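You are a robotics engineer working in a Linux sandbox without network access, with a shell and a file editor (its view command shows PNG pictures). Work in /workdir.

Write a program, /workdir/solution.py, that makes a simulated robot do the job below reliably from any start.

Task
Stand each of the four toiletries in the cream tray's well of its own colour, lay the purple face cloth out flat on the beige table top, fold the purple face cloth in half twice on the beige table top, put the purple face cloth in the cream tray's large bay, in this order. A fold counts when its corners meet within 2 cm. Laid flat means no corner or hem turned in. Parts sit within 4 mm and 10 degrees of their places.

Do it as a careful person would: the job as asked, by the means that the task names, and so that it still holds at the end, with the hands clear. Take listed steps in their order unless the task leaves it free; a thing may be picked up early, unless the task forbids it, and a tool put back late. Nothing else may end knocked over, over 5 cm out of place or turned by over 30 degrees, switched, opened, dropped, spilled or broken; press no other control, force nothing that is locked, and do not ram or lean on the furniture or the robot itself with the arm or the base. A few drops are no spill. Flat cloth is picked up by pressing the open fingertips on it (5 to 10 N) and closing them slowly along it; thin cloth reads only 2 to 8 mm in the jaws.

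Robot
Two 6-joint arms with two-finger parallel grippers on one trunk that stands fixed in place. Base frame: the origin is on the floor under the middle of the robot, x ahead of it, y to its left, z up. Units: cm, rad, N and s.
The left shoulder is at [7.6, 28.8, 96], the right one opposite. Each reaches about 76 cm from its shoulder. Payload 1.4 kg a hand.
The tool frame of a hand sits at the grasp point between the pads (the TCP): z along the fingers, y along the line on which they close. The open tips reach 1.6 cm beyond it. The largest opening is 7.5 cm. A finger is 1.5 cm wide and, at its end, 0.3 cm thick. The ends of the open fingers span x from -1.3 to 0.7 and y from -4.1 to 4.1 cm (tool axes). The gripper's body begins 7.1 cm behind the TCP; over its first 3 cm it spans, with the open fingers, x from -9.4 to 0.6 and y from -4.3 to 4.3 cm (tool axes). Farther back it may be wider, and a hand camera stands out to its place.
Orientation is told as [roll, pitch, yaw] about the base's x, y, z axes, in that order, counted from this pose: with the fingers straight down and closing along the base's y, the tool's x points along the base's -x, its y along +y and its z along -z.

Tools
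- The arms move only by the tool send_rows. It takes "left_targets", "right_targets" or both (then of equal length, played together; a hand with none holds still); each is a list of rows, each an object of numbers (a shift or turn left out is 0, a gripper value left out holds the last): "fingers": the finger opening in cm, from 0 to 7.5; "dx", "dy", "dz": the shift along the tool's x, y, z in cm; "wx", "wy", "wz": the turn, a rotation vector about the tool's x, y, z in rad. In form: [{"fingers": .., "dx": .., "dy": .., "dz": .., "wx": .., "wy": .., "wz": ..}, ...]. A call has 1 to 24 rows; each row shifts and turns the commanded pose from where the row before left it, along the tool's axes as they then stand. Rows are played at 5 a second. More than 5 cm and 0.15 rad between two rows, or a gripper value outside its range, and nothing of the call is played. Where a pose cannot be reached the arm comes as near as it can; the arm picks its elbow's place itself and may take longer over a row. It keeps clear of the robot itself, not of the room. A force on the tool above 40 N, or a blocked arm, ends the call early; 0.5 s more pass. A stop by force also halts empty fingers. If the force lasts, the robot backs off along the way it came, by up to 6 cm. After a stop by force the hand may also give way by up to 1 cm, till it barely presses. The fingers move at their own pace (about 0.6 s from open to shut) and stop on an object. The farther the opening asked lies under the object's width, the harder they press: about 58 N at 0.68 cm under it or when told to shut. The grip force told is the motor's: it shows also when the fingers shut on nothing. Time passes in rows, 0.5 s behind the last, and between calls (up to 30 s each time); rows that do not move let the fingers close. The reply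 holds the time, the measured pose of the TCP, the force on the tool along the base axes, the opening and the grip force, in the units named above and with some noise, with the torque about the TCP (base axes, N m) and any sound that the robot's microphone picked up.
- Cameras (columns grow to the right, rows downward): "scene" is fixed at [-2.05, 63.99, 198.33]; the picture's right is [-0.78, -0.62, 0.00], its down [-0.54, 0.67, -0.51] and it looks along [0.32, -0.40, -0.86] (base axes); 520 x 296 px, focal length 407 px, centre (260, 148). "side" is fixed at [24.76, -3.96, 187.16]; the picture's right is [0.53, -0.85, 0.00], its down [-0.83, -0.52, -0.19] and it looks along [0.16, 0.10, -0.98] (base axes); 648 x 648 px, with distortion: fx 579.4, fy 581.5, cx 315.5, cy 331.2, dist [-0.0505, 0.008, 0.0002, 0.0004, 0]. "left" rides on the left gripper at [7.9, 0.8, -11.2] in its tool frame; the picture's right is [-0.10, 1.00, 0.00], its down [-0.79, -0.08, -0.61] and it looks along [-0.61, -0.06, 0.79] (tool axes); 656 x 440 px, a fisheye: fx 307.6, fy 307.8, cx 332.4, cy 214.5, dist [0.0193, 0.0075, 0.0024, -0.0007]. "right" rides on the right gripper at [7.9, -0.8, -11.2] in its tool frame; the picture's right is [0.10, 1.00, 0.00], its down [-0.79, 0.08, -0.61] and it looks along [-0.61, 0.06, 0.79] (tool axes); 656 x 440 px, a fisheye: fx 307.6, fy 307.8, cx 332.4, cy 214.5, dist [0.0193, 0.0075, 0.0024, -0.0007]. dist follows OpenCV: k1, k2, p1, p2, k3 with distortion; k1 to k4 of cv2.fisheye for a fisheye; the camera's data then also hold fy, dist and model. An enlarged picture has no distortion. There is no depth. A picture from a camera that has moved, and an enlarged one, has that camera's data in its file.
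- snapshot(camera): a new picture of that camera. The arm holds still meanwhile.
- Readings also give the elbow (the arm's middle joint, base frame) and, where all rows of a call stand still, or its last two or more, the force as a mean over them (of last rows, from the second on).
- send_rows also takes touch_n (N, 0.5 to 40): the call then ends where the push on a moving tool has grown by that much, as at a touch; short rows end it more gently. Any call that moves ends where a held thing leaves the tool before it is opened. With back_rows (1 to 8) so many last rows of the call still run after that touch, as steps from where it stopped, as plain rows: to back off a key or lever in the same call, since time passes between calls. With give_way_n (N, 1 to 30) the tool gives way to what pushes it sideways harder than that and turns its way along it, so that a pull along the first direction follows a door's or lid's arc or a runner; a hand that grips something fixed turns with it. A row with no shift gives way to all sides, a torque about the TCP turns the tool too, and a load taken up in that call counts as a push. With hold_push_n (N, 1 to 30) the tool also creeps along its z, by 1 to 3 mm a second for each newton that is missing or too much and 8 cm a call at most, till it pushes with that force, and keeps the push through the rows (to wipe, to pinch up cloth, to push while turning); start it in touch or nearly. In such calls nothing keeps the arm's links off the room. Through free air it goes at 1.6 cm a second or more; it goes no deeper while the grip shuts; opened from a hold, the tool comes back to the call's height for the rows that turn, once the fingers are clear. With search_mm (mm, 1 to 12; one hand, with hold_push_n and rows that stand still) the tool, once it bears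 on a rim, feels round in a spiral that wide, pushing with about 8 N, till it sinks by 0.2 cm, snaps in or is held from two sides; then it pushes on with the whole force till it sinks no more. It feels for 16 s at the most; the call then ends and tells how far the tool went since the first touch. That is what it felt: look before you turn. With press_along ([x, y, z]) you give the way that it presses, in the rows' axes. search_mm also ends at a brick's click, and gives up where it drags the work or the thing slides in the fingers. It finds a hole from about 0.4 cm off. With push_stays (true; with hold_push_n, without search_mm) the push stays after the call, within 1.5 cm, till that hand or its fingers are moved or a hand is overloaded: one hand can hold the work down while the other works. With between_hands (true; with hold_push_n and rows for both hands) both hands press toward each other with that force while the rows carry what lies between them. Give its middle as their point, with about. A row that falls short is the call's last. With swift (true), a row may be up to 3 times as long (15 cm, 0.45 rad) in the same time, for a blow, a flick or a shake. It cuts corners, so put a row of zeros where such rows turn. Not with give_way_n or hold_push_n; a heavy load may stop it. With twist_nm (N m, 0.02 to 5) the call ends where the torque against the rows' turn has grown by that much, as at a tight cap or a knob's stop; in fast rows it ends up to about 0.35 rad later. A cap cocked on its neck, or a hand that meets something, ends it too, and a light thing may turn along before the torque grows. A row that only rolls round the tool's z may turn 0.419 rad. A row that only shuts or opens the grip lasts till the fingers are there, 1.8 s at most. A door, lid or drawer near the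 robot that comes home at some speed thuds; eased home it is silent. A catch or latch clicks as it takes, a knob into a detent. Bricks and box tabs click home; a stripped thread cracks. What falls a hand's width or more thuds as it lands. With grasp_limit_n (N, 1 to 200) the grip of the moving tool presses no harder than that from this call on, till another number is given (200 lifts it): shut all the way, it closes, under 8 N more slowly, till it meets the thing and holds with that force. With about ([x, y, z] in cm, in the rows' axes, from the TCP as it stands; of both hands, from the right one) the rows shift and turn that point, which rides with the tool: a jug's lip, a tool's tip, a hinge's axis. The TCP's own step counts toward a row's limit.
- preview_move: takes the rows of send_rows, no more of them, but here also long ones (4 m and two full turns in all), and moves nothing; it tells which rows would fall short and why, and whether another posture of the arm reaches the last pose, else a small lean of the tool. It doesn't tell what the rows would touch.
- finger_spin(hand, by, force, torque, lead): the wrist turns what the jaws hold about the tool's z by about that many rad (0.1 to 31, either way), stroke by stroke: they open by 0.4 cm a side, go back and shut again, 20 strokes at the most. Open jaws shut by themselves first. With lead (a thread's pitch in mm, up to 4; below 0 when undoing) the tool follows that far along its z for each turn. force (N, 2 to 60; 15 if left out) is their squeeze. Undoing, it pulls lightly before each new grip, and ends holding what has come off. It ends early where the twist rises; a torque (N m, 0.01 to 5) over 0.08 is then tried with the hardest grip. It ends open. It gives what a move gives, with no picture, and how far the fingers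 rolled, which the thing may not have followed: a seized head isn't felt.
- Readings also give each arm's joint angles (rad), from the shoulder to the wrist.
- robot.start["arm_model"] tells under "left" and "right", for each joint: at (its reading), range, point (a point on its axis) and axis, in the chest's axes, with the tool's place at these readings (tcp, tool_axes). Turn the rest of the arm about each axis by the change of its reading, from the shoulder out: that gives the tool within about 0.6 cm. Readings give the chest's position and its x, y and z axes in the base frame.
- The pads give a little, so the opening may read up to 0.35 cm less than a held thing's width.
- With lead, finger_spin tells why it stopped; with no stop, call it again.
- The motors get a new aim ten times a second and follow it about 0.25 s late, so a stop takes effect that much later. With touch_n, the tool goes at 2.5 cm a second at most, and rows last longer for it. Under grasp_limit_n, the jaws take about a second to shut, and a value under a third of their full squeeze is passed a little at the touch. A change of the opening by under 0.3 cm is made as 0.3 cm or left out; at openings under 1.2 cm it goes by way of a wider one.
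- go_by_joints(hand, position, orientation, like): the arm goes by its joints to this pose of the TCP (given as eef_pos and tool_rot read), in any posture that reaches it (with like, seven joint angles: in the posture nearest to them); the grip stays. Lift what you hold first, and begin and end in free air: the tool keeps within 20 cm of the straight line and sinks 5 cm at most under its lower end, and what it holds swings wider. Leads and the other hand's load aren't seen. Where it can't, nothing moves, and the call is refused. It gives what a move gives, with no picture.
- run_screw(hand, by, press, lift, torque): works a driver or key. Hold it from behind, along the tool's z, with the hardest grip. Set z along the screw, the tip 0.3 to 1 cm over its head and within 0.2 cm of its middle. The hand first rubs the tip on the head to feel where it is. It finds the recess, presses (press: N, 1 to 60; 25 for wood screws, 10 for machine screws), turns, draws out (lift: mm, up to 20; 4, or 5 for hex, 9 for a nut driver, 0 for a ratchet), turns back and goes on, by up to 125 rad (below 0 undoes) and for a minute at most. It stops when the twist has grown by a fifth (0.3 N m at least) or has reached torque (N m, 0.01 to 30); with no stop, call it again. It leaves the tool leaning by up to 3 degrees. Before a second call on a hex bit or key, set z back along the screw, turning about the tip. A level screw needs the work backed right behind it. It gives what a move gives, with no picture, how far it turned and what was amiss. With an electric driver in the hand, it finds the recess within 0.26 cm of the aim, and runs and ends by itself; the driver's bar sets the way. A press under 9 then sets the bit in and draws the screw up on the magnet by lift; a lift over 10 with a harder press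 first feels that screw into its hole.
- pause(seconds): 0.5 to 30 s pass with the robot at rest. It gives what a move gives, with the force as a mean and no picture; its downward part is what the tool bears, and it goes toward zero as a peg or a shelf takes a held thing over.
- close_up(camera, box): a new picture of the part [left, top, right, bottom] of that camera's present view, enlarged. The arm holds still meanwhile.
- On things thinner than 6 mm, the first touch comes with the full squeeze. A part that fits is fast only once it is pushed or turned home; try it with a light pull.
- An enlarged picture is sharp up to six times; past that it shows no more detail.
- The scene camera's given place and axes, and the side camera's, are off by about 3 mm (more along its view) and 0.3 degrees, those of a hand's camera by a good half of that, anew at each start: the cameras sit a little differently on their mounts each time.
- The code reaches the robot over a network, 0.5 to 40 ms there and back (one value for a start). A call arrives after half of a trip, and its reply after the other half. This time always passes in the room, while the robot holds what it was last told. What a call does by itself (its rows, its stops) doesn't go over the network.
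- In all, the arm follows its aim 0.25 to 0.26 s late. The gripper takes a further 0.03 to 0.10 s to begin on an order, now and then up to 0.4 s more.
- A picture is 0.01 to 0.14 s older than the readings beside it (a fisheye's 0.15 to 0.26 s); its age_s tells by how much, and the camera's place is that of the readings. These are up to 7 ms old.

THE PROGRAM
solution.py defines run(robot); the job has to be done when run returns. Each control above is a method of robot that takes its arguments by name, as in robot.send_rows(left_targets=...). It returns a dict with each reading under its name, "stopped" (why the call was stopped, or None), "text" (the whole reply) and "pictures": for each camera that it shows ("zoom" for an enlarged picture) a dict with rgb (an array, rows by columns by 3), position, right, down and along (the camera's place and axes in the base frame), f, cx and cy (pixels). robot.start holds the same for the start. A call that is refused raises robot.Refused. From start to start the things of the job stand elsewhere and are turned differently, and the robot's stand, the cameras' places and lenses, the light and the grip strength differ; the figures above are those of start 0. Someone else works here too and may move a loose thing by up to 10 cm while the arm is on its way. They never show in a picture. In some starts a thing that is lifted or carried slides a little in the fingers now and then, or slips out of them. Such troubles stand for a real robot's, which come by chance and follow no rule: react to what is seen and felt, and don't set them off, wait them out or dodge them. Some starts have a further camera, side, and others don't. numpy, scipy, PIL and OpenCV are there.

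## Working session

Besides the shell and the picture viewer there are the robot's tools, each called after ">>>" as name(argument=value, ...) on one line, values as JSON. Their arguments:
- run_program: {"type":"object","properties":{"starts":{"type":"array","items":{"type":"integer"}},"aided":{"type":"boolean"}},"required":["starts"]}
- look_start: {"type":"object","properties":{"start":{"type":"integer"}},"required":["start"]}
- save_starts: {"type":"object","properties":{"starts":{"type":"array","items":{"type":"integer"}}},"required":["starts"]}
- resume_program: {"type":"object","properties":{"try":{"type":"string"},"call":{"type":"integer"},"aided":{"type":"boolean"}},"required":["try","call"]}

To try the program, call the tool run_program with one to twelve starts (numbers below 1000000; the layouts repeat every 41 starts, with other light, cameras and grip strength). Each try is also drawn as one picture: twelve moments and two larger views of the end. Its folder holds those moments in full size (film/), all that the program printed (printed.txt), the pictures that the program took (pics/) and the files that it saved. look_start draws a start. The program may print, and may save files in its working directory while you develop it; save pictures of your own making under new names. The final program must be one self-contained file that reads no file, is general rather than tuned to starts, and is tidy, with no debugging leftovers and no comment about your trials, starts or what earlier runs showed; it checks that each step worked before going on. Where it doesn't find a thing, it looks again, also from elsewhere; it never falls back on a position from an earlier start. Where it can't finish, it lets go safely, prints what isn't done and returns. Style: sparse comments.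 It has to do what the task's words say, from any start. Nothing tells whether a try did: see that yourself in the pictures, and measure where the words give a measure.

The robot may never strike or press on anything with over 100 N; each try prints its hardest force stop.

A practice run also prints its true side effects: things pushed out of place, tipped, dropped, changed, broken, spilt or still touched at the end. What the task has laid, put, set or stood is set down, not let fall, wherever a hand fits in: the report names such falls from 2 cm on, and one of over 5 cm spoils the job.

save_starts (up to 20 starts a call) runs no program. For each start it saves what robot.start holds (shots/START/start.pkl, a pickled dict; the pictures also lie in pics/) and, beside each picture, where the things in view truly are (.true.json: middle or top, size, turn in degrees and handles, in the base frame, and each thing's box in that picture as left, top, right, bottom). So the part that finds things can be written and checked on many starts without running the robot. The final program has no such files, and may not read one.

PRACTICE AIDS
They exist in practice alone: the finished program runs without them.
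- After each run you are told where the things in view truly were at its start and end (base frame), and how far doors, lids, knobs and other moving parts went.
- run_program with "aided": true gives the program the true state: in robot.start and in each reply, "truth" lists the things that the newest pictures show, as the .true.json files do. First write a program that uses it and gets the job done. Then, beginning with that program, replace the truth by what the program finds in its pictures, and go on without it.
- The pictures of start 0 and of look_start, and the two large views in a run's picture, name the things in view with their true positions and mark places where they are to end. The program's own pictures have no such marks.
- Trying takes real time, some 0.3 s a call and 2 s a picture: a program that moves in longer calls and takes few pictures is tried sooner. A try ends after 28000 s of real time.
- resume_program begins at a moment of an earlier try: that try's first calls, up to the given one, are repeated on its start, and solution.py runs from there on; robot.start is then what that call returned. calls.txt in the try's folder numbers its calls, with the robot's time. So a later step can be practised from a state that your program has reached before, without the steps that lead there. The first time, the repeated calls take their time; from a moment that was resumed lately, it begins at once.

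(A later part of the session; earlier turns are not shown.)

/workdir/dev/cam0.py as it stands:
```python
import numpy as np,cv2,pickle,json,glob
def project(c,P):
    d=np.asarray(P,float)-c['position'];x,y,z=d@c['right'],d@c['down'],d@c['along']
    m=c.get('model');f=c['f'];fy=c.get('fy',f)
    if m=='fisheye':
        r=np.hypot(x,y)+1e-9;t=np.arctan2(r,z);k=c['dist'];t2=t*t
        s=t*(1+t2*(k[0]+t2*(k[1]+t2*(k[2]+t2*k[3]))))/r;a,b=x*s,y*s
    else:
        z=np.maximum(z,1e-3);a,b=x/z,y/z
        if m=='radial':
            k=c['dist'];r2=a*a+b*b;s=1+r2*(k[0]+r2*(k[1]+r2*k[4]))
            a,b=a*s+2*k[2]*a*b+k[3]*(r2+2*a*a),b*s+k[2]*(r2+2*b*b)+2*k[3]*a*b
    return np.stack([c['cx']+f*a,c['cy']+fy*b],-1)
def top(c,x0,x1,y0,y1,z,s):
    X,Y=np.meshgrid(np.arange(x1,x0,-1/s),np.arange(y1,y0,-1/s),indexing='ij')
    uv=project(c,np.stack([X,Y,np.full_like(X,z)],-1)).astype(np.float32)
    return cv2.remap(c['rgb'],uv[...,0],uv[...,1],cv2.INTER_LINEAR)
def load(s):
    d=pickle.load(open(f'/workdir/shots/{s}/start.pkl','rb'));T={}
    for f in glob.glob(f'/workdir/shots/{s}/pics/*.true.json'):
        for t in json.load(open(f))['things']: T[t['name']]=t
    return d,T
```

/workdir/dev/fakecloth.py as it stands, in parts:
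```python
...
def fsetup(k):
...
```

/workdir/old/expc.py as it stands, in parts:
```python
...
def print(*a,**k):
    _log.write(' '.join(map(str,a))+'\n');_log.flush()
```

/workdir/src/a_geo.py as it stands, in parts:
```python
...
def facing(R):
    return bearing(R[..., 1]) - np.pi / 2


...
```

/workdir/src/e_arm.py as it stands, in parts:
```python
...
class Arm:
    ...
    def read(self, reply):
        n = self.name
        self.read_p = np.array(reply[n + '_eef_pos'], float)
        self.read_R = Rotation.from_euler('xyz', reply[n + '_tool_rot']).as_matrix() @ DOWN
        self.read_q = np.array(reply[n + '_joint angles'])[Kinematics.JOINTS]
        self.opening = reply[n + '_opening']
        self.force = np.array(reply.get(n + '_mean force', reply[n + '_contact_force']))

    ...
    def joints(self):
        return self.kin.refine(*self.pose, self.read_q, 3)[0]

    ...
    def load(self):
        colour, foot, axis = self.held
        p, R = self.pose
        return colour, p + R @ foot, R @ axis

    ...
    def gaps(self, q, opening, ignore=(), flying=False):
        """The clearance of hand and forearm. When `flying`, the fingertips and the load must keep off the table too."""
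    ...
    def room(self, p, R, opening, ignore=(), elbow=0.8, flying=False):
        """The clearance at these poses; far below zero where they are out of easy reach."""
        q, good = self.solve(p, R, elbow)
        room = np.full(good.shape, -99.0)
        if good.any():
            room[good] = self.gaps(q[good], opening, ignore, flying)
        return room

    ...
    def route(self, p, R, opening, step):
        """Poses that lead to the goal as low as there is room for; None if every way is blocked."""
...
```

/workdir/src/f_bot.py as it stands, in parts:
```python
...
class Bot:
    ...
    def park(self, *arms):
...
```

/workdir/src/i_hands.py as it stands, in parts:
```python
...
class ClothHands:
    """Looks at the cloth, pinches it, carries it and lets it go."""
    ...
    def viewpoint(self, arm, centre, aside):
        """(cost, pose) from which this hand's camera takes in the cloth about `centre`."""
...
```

```bash
cd /workdir && export OMP_NUM_THREADS=1; tail -3 runs/068_start197/log.txt | cut -c1-250; cat runs/068_start197/printed.txt | tail -5; tail -2 runs/068_start197/calls.txt | cut -c1-200; free -m | head -2; nproc; echo; grep -B6 -A2 -m1 TROUBLE runs/068_start173/log.txt | cut -c1-220; echo;  grep -B4 -m1 "TROUBLE" runs/068_start183/log.txt | cut -c1-330; for r in 164 166 177 183 204; do echo $r; grep -B3 "left the fingers" runs/068_start$r/log.txt | grep send | sed -e 's/\[\(-\?[0-9.]*, \)\{2\}\([0-9.]*\)\], \([0-9.]*\), /z\2 o\3 /g' | cut -c1-190 | tail -6; done
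```

```text
331.3   send 211 [('r', 11, [16.4, -45.93, 99.11], 7.5, [3.0, -2.0, 1.0])] 
334.3   send 212 [('l', 11, [35.41, -7.9, 82.87], 7.5, [-6.0, 6.0, -1.0])] 
334.3  look 54 left [45] {'red'} kit [41.91 42.55  1.28] red [ 31.23 -21.09  -0.1 ] sl [-0.1  0.3  0.1 -0.1  0.3  0.1] real 867
213 334.4 s snapshot
214 335.9 s close_up
               total        used        free      shared  buff/cache   available
Mem:            3984         365        3492          13         361        3618
1

194.0  look 32 left [45, 38, 23] {'kit'} kit [43.81 62.81  4.8 ] red [32.6  -1.28  0.22] sl [-0.1  0.1 -0.  -0.1  0.1 -0.2] real 457
194.0 seated 133 blue [ 0.07  0.06 -0.15] [0.3 0.  1.  1. ]
194.0 seated 133 green [-0.02  0.07 -0.03] [0.29 0.   1.   0.92]
194.0 seated 133 orange [ 0.05  0.04 -0.04] [0.15 0.   1.   0.86]
194.0 seated 133 pink [ 0.14  0.09 -0.09] [0.04 0.   1.   1.  ]
194.0 BOTTLES 133 {'blue': ([-0.1, 0.1], 74.4), 'orange': ([-0.0, 0.0], 74.4), 'pink': ([0.1, 0.1], 74.4), 'green': ([0.0, 0.1], 74.4)}
194.0 TROUBLE 133 no free way for the right hand 
194.0 TROUBLE 133 no free way for the right hand 
194.0 TROUBLE 133 no free way for the right hand 

245.2   send 161 [('l', 4, [53.26, 15.95, 86.85], 7.49, [3.0, -1.0, 2.0])] row 1 (row 1: the arm would meet the other arm; short by 4.3 cm and 0.017 rad)
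246.1   send 162 [('r', 4, [31.5, 11.73, 86.18], 7.49, [-2.0, -2.0, 0.0])] row 1 (row 1: the arm would meet the other arm; short by 4.2 cm and 0.105 rad)
246.9   send 163 [('l', 4, [53.26, 15.96, 86.84], 7.49, [2.0, -1.0, 0.0])] row 1 (row 1: the arm would meet the other arm; short by 4.3 cm and 0.017 rad)
247.7   send 164 [('r', 4, [31.5, 11.74, 86.18], 7.49, [-2.0, -2.0, -0.0])] row 1 (row 1: the arm would meet the other arm; short by 4.3 cm and 0.105 rad)
247.7 TROUBLE 164 a hand falls short: row 1 (row 1: the arm would meet the other arm; short by 4.3 cm and 0.105 rad) 
164
315.6   send 197 [('l', 2, z75.66 o0.45 [2.0, -1.0, 8.0]), ('r', 2, z75.83 o0.67 [-1.0, 0.0, 10.0])] 
319.4   send 198 [('l', 16, z107.75 o0.03 [11.0, -5.0, 6.0]), ('r', 16, z108.17 o0.56 [1.0, 0.0, -0.0])] 
166
401.4   send 251 [('l', 2, z75.81 o0.43 [-1.0, 2.0, 7.0]), ('r', 2, z75.82 o0.54 [-0.0, 0.0, 6.0])] 
405.9   send 252 [('l', 17, z107.37 o0.0 [-2.0, 1.0, -0.0]), ('r', 17, z106.66 o0.34 [-1.0, -0.0, -1.0])] stopped in row 17 (left hand): the held thing left the tool; the commanded pose is n
432.6   send 264 [('r', 2, z75.73 o0.21 [0.0, 0.0, 7.0])] 
435.0   send 265 [('r', 12, z77.91 o0.0 [-1.0, -0.0, 0.0])] stopped in row 4 (right hand): the held thing left the tool; the commanded pose is now the measured one
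702.0   send 377 [('l', 2, z75.74 o0.58 [-0.0, 1.0, 15.0]), ('r', 2, z75.72 o0.69 [1.0, 0.0, 15.0])] 
706.0   send 378 [('l', 19, z102.67 o0.0 [1.0, -0.0, 1.0]), ('r', 19, z102.67 o0.38 [6.0, 2.0, 4.0])] stopped in row 16 (left hand): the held thing left the tool; the commanded pose is now t
177
326.7   send 206 [('l', 19, z79.79 o0.28 [-1.0, 1.0, -1.0]), ('r', 19, z79.88 o0.0 [6.0, 2.0, -2.0])] stopped in row 4 (right hand): the held thing left the tool; the commanded pose is now t
345.4   send 217 [('l', 2, z75.73 o0.56 [-0.0, -0.0, 11.0]), ('r', 2, z75.78 o0.6 [-0.0, -0.0, 21.0])] 
347.7   send 218 [('l', 19, z81.99 o0.0 [0.0, 0.0, -1.0]), ('r', 19, z81.57 o0.32 [1.0, 1.0, 0.0])] stopped in row 4 (left hand): the held thing left the tool; the commanded pose is now the 
373.1   send 230 [('l', 2, z75.74 o0.36 [0.0, -1.0, 11.0]), ('r', 2, z75.86 o0.6 [-0.0, -0.0, 20.0])] 
376.3   send 231 [('l', 19, z96.84 o0.0 [0.0, -0.0, 1.0]), ('r', 19, z97.03 o0.34 [0.0, -0.0, -0.0])] stopped in row 11 (left hand): the held thing left the tool; the commanded pose is now t
183
358.4   send 230 [('l', 2, z109.37 o0.19 [1.0, -3.0, -0.0]), ('r', 2, z109.24 o0.35 [0.0, 2.0, 1.0])] 
360.2   send 231 [('l', 2, z109.44 o0.0 [0.0, -0.0, 1.0]), ('r', 2, z109.08 o0.35 [-0.0, 0.0, -0.0])] stopped in row 2 (left hand): the held thing left the tool; the commanded pose is now th
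204
479.4   send 271 [('l', 2, z75.78 o0.52 [2.0, -2.0, 8.0]), ('r', 2, z75.6 o0.58 [1.0, 1.0, 10.0])] 
481.1   send 272 [('l', 18, z78.93 o0.0 [2.0, -1.0, 0.0]), ('r', 18, z78.6 o0.56 [0.0, -0.0, -0.0])] stopped in row 3 (left hand): the held thing left the tool; the commanded pose is now the
506.1   send 287 [('l', 2, z108.02 o0.31 [3.0, -2.0, 0.0]), ('r', 2, z108.49 o0.4 [-0.0, 1.0, 0.0])] 
510.8   send 288 [('l', 22, z79.63 o0.09 [0.0, 0.0, 0.0]), ('r', 22, z79.79 o0.4 [0.0, 0.0, 0.0])] stopped in row 18 (left hand): the held thing left the tool; the commanded pose is now the 
```

```bash
cd /workdir && export OMP_NUM_THREADS=1; for r in runs/068_*; do echo $r $(stat -c %y $r/v001.pkl | cut -c12-19) $(stat -c %y $r/log.txt | cut -c12-19); done; dmesg 2>/dev/null | tail -3; cat /sys/fs/cgroup/memory.events 2>/dev/null; cat /sys/fs/cgroup/memory.peak 2>/dev/null; df -h /workdir | tail -1; grep -h "send" runs/068_start173/log.txt | grep "('r'" | tail -2 | cut -c1-200; sed -n 60,166p src/a_geo.py | grep -n "class Kin" -A75 | cut -d- -f2- | head -90
```

```text
runs/068_start164 19:47:52 20:20:19
runs/068_start166 19:46:41 20:27:40
runs/068_start169 19:46:43 20:15:58
runs/068_start171 19:47:52 20:10:42
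runs/068_start173 19:46:42 19:54:27
runs/068_start177 19:47:45 20:15:49
runs/068_start181 19:46:45 20:09:10
runs/068_start183 19:46:44 20:15:40
runs/068_start188 19:47:52 20:58:25
runs/068_start193 19:46:45 20:34:30
runs/068_start197 19:47:52 20:02:09
runs/068_start204 19:47:45 20:23:27
/dev/vda        252G  5.5G   76G   7% /
 22.8   send 14 [('r', 24, [15.38, -41.86, 99.02], 7.52, [0.0, 2.0, -1.0])] 
 23.7   send 15 [('r', 2, [16.37, -46.23, 98.77], 7.52, [-2.0, 4.0, -3.0])] 
61:class Kinematics:
    JOINTS = [0, 1, 3, 4, 5, 6]

    def __init__(self, model, chest):
        j = self.JOINTS
        self.at, self.range = np.array(model['at'])[j], np.array(model['range'])[j]
        self.point = np.array(model['point'])[j] + chest
        self.axis = unit(np.array(model['axis'])[j])
        self.tcp = np.array(model['tcp']) + chest
        self.axes = Rotation.from_matrix(np.array(model['tool_axes']).T).as_matrix()
        self.base = self.point[0][:2]

    def forward(self, q):
        """Tool place and axes, and a point on each joint with its axis."""
        steps = turn((q - self.at)[..., None] * self.axis)
        R, t = np.broadcast_to(np.eye(3), q.shape[:-1] + (3, 3)), np.zeros(q.shape[:-1] + (3,))
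        points, axes = [], []
        for j, (p, a) in enumerate(zip(self.point, self.axis)):
            points.append(R @ p + t)
            axes.append(R @ a)
            R = R @ steps[..., j, :, :]
            t = points[-1] - R @ p
        return R @ self.tcp + t, R @ self.axes, np.stack(points, -2), np.stack(axes, -2)

    def inverse(self, p, R):
        """Joint angles, and their least distance to a limit (negative where the pose is out of reach)."""
        p, R = np.broadcast_arrays(np.asarray(p, float)[..., None], R)
        p = p[..., 0]
        heading = bearing(p[..., :2] - 4 * R[..., :2, 0] - 14 * R[..., :2, 2] - self.base)
        q = np.tile(self.at, heading.shape + (1,))
        q[..., 0] = heading * self.axis[0, 2]
        q[..., 1:4] = 0.7, 1.5, 0.7
        q[..., 5] = wrap(bearing(R[..., 1]) - np.pi / 2 - heading) * self.axis[5, 2]
        q, error = self.refine(p, R, q, 16)
        margin = np.minimum(q - self.range[:, 0], self.range[:, 1] - q).min(-1)
        return q, np.where(error < 0.05, margin, -1.0)

    def refine(self, p, R, q, rounds):
        for _ in range(rounds):
            pp, RR, points, axes = self.forward(q)
            e = np.concatenate([p - pp, 20 * rotvec(R @ flipped(RR))], -1)
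            if np.abs(e).max() < 0.02:
                break
            Jt = np.concatenate([np.cross(axes, pp[..., None, :] - points), 20 * axes], -1)
            dq = np.linalg.solve(Jt @ flipped(Jt) + 0.3 * np.eye(6), Jt @ e[..., None])[..., 0]
            q = q + dq * np.minimum(1, 0.5 / (np.abs(dq).max(-1, keepdims=True) + 1e-9))
        return q, np.abs(e).max(-1)
```

```bash
cd /workdir && export OMP_NUM_THREADS=1; sed -n 1,60p dev/fake.py | cut -c1-220; cat > dev/t1.py <<'E'
exec(open('/workdir/dev/fakecloth.py').read().split("if __name__")[0])
rb,bot,l=fsetup(9);W=bot.world
d=pickle.load(open(sorted(glob.glob('/workdir/runs/068_start173/v*.pkl'))[-1],'rb'));print(d['x'][-9:],W.x[-9:],d['leaflet'],W.leaflet);W.x[-9:]=d['x'][-9:];W.leaflet=d['leaflet']
bot.park(bot.right);h=ClothHands(bot);a=bot.right
for c in ([61,-4],[58,-4],[55,-5],[60,-8]):
  cost,(p,R)=h.viewpoint(a,np.array(c,float),17);print(cost,p,np.degrees(facing(R)),a.room(p,R,3.5,elbow=.7),a.room(p,R,7.5,elbow=.7),a.route(p,R,7.5,4.6) is not None,a.gaps(a.joints(),7.5))
E
cd dev; python3 t1.py
```

```text
# kinematic stand-in: no pictures, world from a saved layout; for testing the planners
exec(open('/workdir/dev/lib.py').read())
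def trace(*a):pass
LL=pickle.load(open('/workdir/dev/layouts.pkl','rb'))
N=dict(blue='shower gel bottle',orange='shampoo bottle',pink='hand cream jar',green='deodorant stick')
from cam0 import load as load_start
class Fake:
    class Refused(Exception):pass
    def __init__(s,k):
        s.start,s.T=load_start(k);s.r=dict(s.start);s.r['stopped']=None;s.A={n:Arm(n,s.start,World([60,25])) for n in('left','right')};s.t=0;s.n=0
    def send_rows(s,**k):
        for n,a in s.A.items():
            rows=k.get(n+'_targets')
            if not rows:continue
            assert len(rows)<=24
            a.read(s.r);p,R=a.read_p,a.read_R
            for r in rows:
                d=np.array([r.get(x,0.) for x in('dx','dy','dz')]);w=np.array([r.get(x,0.) for x in('wx','wy','wz')]);assert norm(d)<=5 and norm(w)<=.15
                p=p+R@d;R=R@turn(w)
                if 'fingers' in r:s.r[n+'_opening']=r['fingers']
            q,m=a.kin.inverse(p,R);assert m>-.02,(n,p,m)
            s.r[n+'_eef_pos']=p;s.r[n+'_tool_rot']=Rotation.from_matrix(R@DOWN).as_euler('xyz');s.r[n+'_joint angles']=np.insert(q,2,0);L=len(rows)
        s.t+=L*.2+.5;s.n+=1;return s.r
def setup(k):
    rb=Fake(k);bot=Bot(rb);W=bot.world;l=LL[k%41];W.put('table',[*l['table'][:2],0]);W.put('kit',[*l['tray'][:2],rad(l['tray'][2])]);W.put('red',[*l['red'][:2],rad(l['red'][2])])
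    W.leaflet=np.r_[l['leaf'][:2],rad(l['leaf'][2])];red=W.pose('red')
    for c,o in zip(('blue','orange','pink','green'),((4,4),(-4,4),(-4,-4),(4,-4))): W.loose[c]=lifted(placed(red,o),74.4),UP
    play=bot.play
    def unpressed(*a,**k):k['press']=False;return play(*a,**k)
    bot.play=unpressed
    return rb,bot,l
class V:confirms={'kit','red'}
if __name__=='__main__':
  for k in map(int,sys.argv[1:]) if sys.argv[1:] else range(41):
    rb,bot,l=setup(k);W=bot.world;job=Toiletries(bot);job.note=lambda v:None;bot.look=lambda a:V;job.measure=lambda *a:None;job.has_slid=lambda *a:False;t0=time.time()
    C=np.array(l['cloth'])[:,:2];job.cloth=np.array([a+(b-a)*t for a in C for b in C for t in(0,.25,.5)])
    find_toiletry=lambda v,c,w,f,r,ly:w.loose[c];is_seated=lambda *a:True;find_leaflet=lambda *a:W.leaflet
    g0=bot.grip
    def grip(arms,o,rest=1):
        g0(arms,o,rest)
        if rest==3: arms[0].opening=rb.r[arms[0].name+'_opening']=(o+.9)/CAP_SHARE-.1
    bot.grip=grip;out=[]
    def trace(kind,b,*a):
        if kind=='carry':out.append(a[0][0]+a[1][0].upper()+'%d'%a[4]+('' if norm(a[2]-W.seat(a[0]))<1 else str(a[2][:2].astype(int))))
        if kind=='trouble':out.append('TROUBLE '+str(a[0]))
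    try:
        job.survey()
        for _ in range(10):
            if job.step():break
        bot.park(*bot.arms)
    except Trouble as e: out.append('TROUBLE '+str(e))
    print(k,' '.join(out),round(rb.t),rb.n,'%.0fs'%(time.time()-t0),flush=True)Traceback (most recent call last):
  File "/workdir/dev/t1.py", line 1, in <module>
    exec(open('/workdir/dev/fakecloth.py').read().split("if __name__")[0])
    ~~~~^^^^^^^^^^^^^^^^^^^^^^^^^^^^^^^^^^^^^^^^^^^^^^^^^^^^^^^^^^^^^^^^^^
  File "<string>", line 1
    src=open('/workdir/dev/fake.py').read().split("
                                                  ^
SyntaxError: unterminated string literal (detected at line 1)
```

```bash
cd /workdir; wc -l src/*.py; cat mk.sh; cat src/j_cloth.py
```

```text
   166 src/a_geo.py
   146 src/b_view.py
   371 src/c_world.py
   143 src/d_find.py
   189 src/e_arm.py
   175 src/f_bot.py
   340 src/g_toiletries.py
   111 src/h_outline.py
   283 src/i_hands.py
   137 src/j_cloth.py
   165 src/k_fold.py
   203 src/l_job.py
    28 src/m_run.py
   209 src/x_trace.py
    24 src/y_bottles.py
    39 src/y_flat.py
   124 src/y_fold.py
    14 src/y_full.py
    14 src/y_lab.py
  2881 total
#!/bin/bash
cd /workdir; cat src/[a-w]_*.py src/x_trace.py "$@" > solution.py; python3 -m py_compile solution.py && wc -l solution.py


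def best_place(bot, red):
    """(score, middle) of the best place for the flat cloth, with the red tray at the pose `red`."""
    world, half = bot.world, CLOTH_SIDE / 2
    middles = np.stack(np.mgrid[42.5:52:1.0, -20:22:0.5], -1).reshape(-1, 2)
    edge = middles[:, None] + sides([half, half], 13, 0)[0]
    gaps = [world.on_table(edge) - 0.5, world.from_leaflet(edge) - 0.5, box_distance(within(world.pose('kit'), edge), KIT_HALF)]
    if red is not None:
        gaps.append(box_distance(within(red, edge), RED_HALF))
    room = np.min(gaps, (0, 2))
    reach = np.max([norm(middles + [half - 1.3, np.sign(arm.kin.base[1]) * (half - 1.3)] - arm.kin.base) for arm in bot.arms], 0)
    score = np.minimum(room, 3.5) + 0.1 * np.minimum(room, 7) - 0.05 * reach - np.maximum(reach - 58, 0) - 0.1 * np.abs(middles[:, 0] - 44.5)
    return score.max(), middles[score.argmax()]


class Flattener:
    """Works the cloth toward lying flat at its place, one move at a time."""

    def __init__(self, hands):
        self.hands, self.bot = hands, hands.bot
        self.inset, self.lightly = 2.0, 0.0
        self.begin(np.zeros((0, 2)))

    def begin(self, own_corners):
        self.held_at, self.own_corners = np.zeros((0, 2)), own_corners
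        self.largest, self.stalls = 0.0, 0

    def worth(self, corner):
        fresh = norm(self.held_at - corner.at).min(initial=9) > 4
        own = norm(self.own_corners - corner.at).min(initial=9) < 5
        return corner.squareness * (1 if fresh else 0.7) + 0.25 * fresh * (corner.angle < 2.2) + 0.6 * own

    def pair_worth(self, a, b):
        """How likely the cloth is to hang flat when held at these two corners."""
        span = norm(a.at - b.at)
        straight = min(max((run for run, edge in zip(c.runs, c.edges) if edge @ (o.at - c.at) > 0.95 * span), default=0) for c, o in ((a, b), (b, a)))
        return self.worth(a) + self.worth(b) + 0.4 * min(straight / span, 1) - 0.15 * max(span - CLOTH_SIDE - 1.5, 0)

    def axes(self, arm, corner):
        heading = arm.heading(corner.at)
        yaw = heading + wrap(bearing(corner.edges[0]) - heading, np.pi / 2) if self.lightly else None
        return self.hands.pinch_axes(arm, corner.at + self.inset * corner.inward, yaw)

    def best_pair(self, outline):
        """The two corners to lift the cloth by, {arm: (corner, tool axes)}; None if it has to be drawn over first."""
        hands, left, right = self.hands, self.bot.left, self.bot.right
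        pairs = sorted(((self.pair_worth(a, b), a, b) for a, b in itertools.permutations(outline.corners, 2)
                        if a.at[1] > b.at[1] and norm(a.at - b.at) > 10), key=lambda p: -p[0])
        for worth, a, b in pairs:
            if worth < pairs[0][0] - 0.45:
                break
            spots = {arm: c.at + self.inset * c.inward for arm, c in ((left, a), (right, b))}
            axes = {left: self.axes(left, a), right: self.axes(right, b)}
            if all(np.isfinite(cost) for cost, _ in axes.values()):
                if hands.apart({arm: by_tip(lifted(spots[arm], 75), R) for arm, (_, R) in axes.items()}) > 2.0:
                    return {left: (a, axes[left][1]), right: (b, axes[right][1])}
        return None

    def draw_over(self, outline, place, high):
        """Drags the cloth by its best corner across its place, so that the rest of it trails within the other hand's reach."""
        hands, options = self.hands, []
        side = 1 if outline.centre[1] < place[1] else -1
        for corner, arm in itertools.product(outline.corners, self.bot.arms):
            start = corner.at + self.inset * corner.inward
            cost, R = self.axes(arm, corner)
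            for x, beyond in itertools.product((34, 38, 42, 46), (12, 8, 4, 0, -4)):
                goal = np.array([x, place[1] + side * beyond])
                if norm(goal - arm.kin.base) < 59 and (high or norm(goal - start) > 6):
                    room = self.bot.world.clearance(lifted(np.linspace(start, goal, 8)[2:], 75)).min()
                    detour = 0.01 * abs(x - start[0]) - 0.02 * beyond - 0.03 * min(room, 8)
                    options.append((0.3 * cost - self.worth(corner) + 0.01 * start[0] + detour, corner, arm, R, goal))
        cost, corner, arm, R, goal = min(options, key=lambda o: o[0], default=[np.inf] * 5)
        if not np.isfinite(cost):
            raise Trouble('no corner of the cloth can be reached')
        self.bot.make_way(arm, corner.at, goal, place - [0, side * 12])
        hands.pinch({arm: (corner, R)}, self.inset, self.lightly)
        start, yaw = arm.tip[:2], facing(R)
        stops = [(start + (goal - start) * t, z) for t, z in zip(np.linspace(0, 1, 6), (76.5, 77.5, 77.5, 77.5, 77, 74.9))]
        if self.bot.world.clearance(lifted(np.linspace(start, goal, 20)[1:], 76)).min() < 4:
            stops = [(start, 84)] + [(xy, 84) for xy, _ in stops[1:]] + stops[-1:]
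        if high:
            back = np.array([goal[0], place[1] - side * 8])
            stops = [(start, 80), (start, 96), ((start + back) / 2, 105)]
            stops += [(back + (goal - back) * t, z) for t, z in ((0, 107), (0.3, 94), (0.6, 83), (0.9, 77), (1, 74.9))]
        hands.carry({arm: [hands.carrying(arm, lifted(xy, z), yaw + t * wrap(arm.heading(goal) - yaw))
                           for (xy, z), t in zip(stops, np.linspace(0, 1, len(stops)))]}, step=3.0)
        hands.release([arm])
        self.held_at, self.own_corners = np.zeros((0, 2)), goal[None] if high else np.zeros((0, 2))
        return (place + goal) / 2 if high else (outline.centre + goal - start + goal) / 2

    def spread(self, pair, place):
        """Lifts the cloth with both hands, draws it taut and lays it down with the side up that was up."""
        bot, hands, arms = self.bot, self.hands, self.bot.arms
        corners = hands.pinch(pair, self.inset, self.lightly)
        line = bot.left.tip[:2] - bot.right.tip[:2]
        away = sum(corner.inward for corner in corners.values()) @ left_of(unit(line)) > 0.3
        span, end = norm(line), place[0] + (1 if away else -1) * (CLOTH_SIDE / 2 - 1.2)
        yaws = {arm: np.clip(facing(arm.pose[1]) + np.pi / 2 - bearing(line), -0.6, 0.6) for arm in arms}

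        def hangs_free(x):
            hem = lifted(np.c_[np.full(7, x), place[1] + np.linspace(-15, 15, 7)], 78)
            tips = {arm: np.array([x, place[1] + np.sign(arm.kin.base[1]) * 11, 108]) for arm in arms}
            return x > 26 and bot.world.clearance(hem).min() > 1 and all(hands.reaching(arm, tip, yaws[arm]) for arm, tip in tips.items())

        tops = end + (-1 if away else 1) * np.arange(31.0, 15, -1.5)
        top = next(filter(hangs_free, tops), tops[-1])

        def through(*stops):
            return {arm: [hands.carrying(arm, [x, place[1] + np.sign(arm.kin.base[1]) * apart / 2, z], yaws[arm]) for x, z, apart in stops]
                    for arm in arms}

        middle = np.clip((bot.left.tip[0] + bot.right.tip[0]) / 2, 36, 55)
        ways = through((middle, 90, span - 1), ((middle + top) / 2, 100, span - 1), (top, 108, span - 1))
        hands.carry({arm: [hands.carrying(arm, arm.tip + 4 * UP, facing(arm.pose[1]))] + way for arm, way in ways.items()}, 3.0, 1)
        for span in np.arange(min(span + 1, 42), 43, 2.0):
            hands.carry(through((top, 108, span)), rest=1)
            taut = norm(bot.left.tip - bot.right.tip)
            trace('stretch', bot, span, taut, away)
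            if span - taut > 1.3:
                break
        stops = ((-0.03, 106), (0.33, 90), (0.7, 79.5), (0.96, 76), (1, 74.9))
        hands.carry(through(*((top + t * (end - top), z, taut + 0.2) for t, z in stops)), rest=1)
        self.held_at, self.own_corners = np.array([arm.tip[:2] for arm in arms]), np.zeros((0, 2))
        hands.release(arms)
        return place

    def advance(self, outline, place, folds):
        """Makes the next move, and tells where the cloth should lie after it. Well inside a corner, only the top layer is caught."""
        self.inset, self.lightly = 4.3 if folds else 2.0, 0.5 * folds
        self.stalls = 0 if outline.area > 1.08 * self.largest else self.stalls + 1
        self.largest = max(self.largest, outline.area)
        if folds == 2 or self.stalls > 3:
            self.largest = 0.0
            return self.draw_over(outline, place, True)
        pair = self.best_pair(outline)
        return self.spread(pair, place) if pair else self.draw_over(outline, place, False)
```

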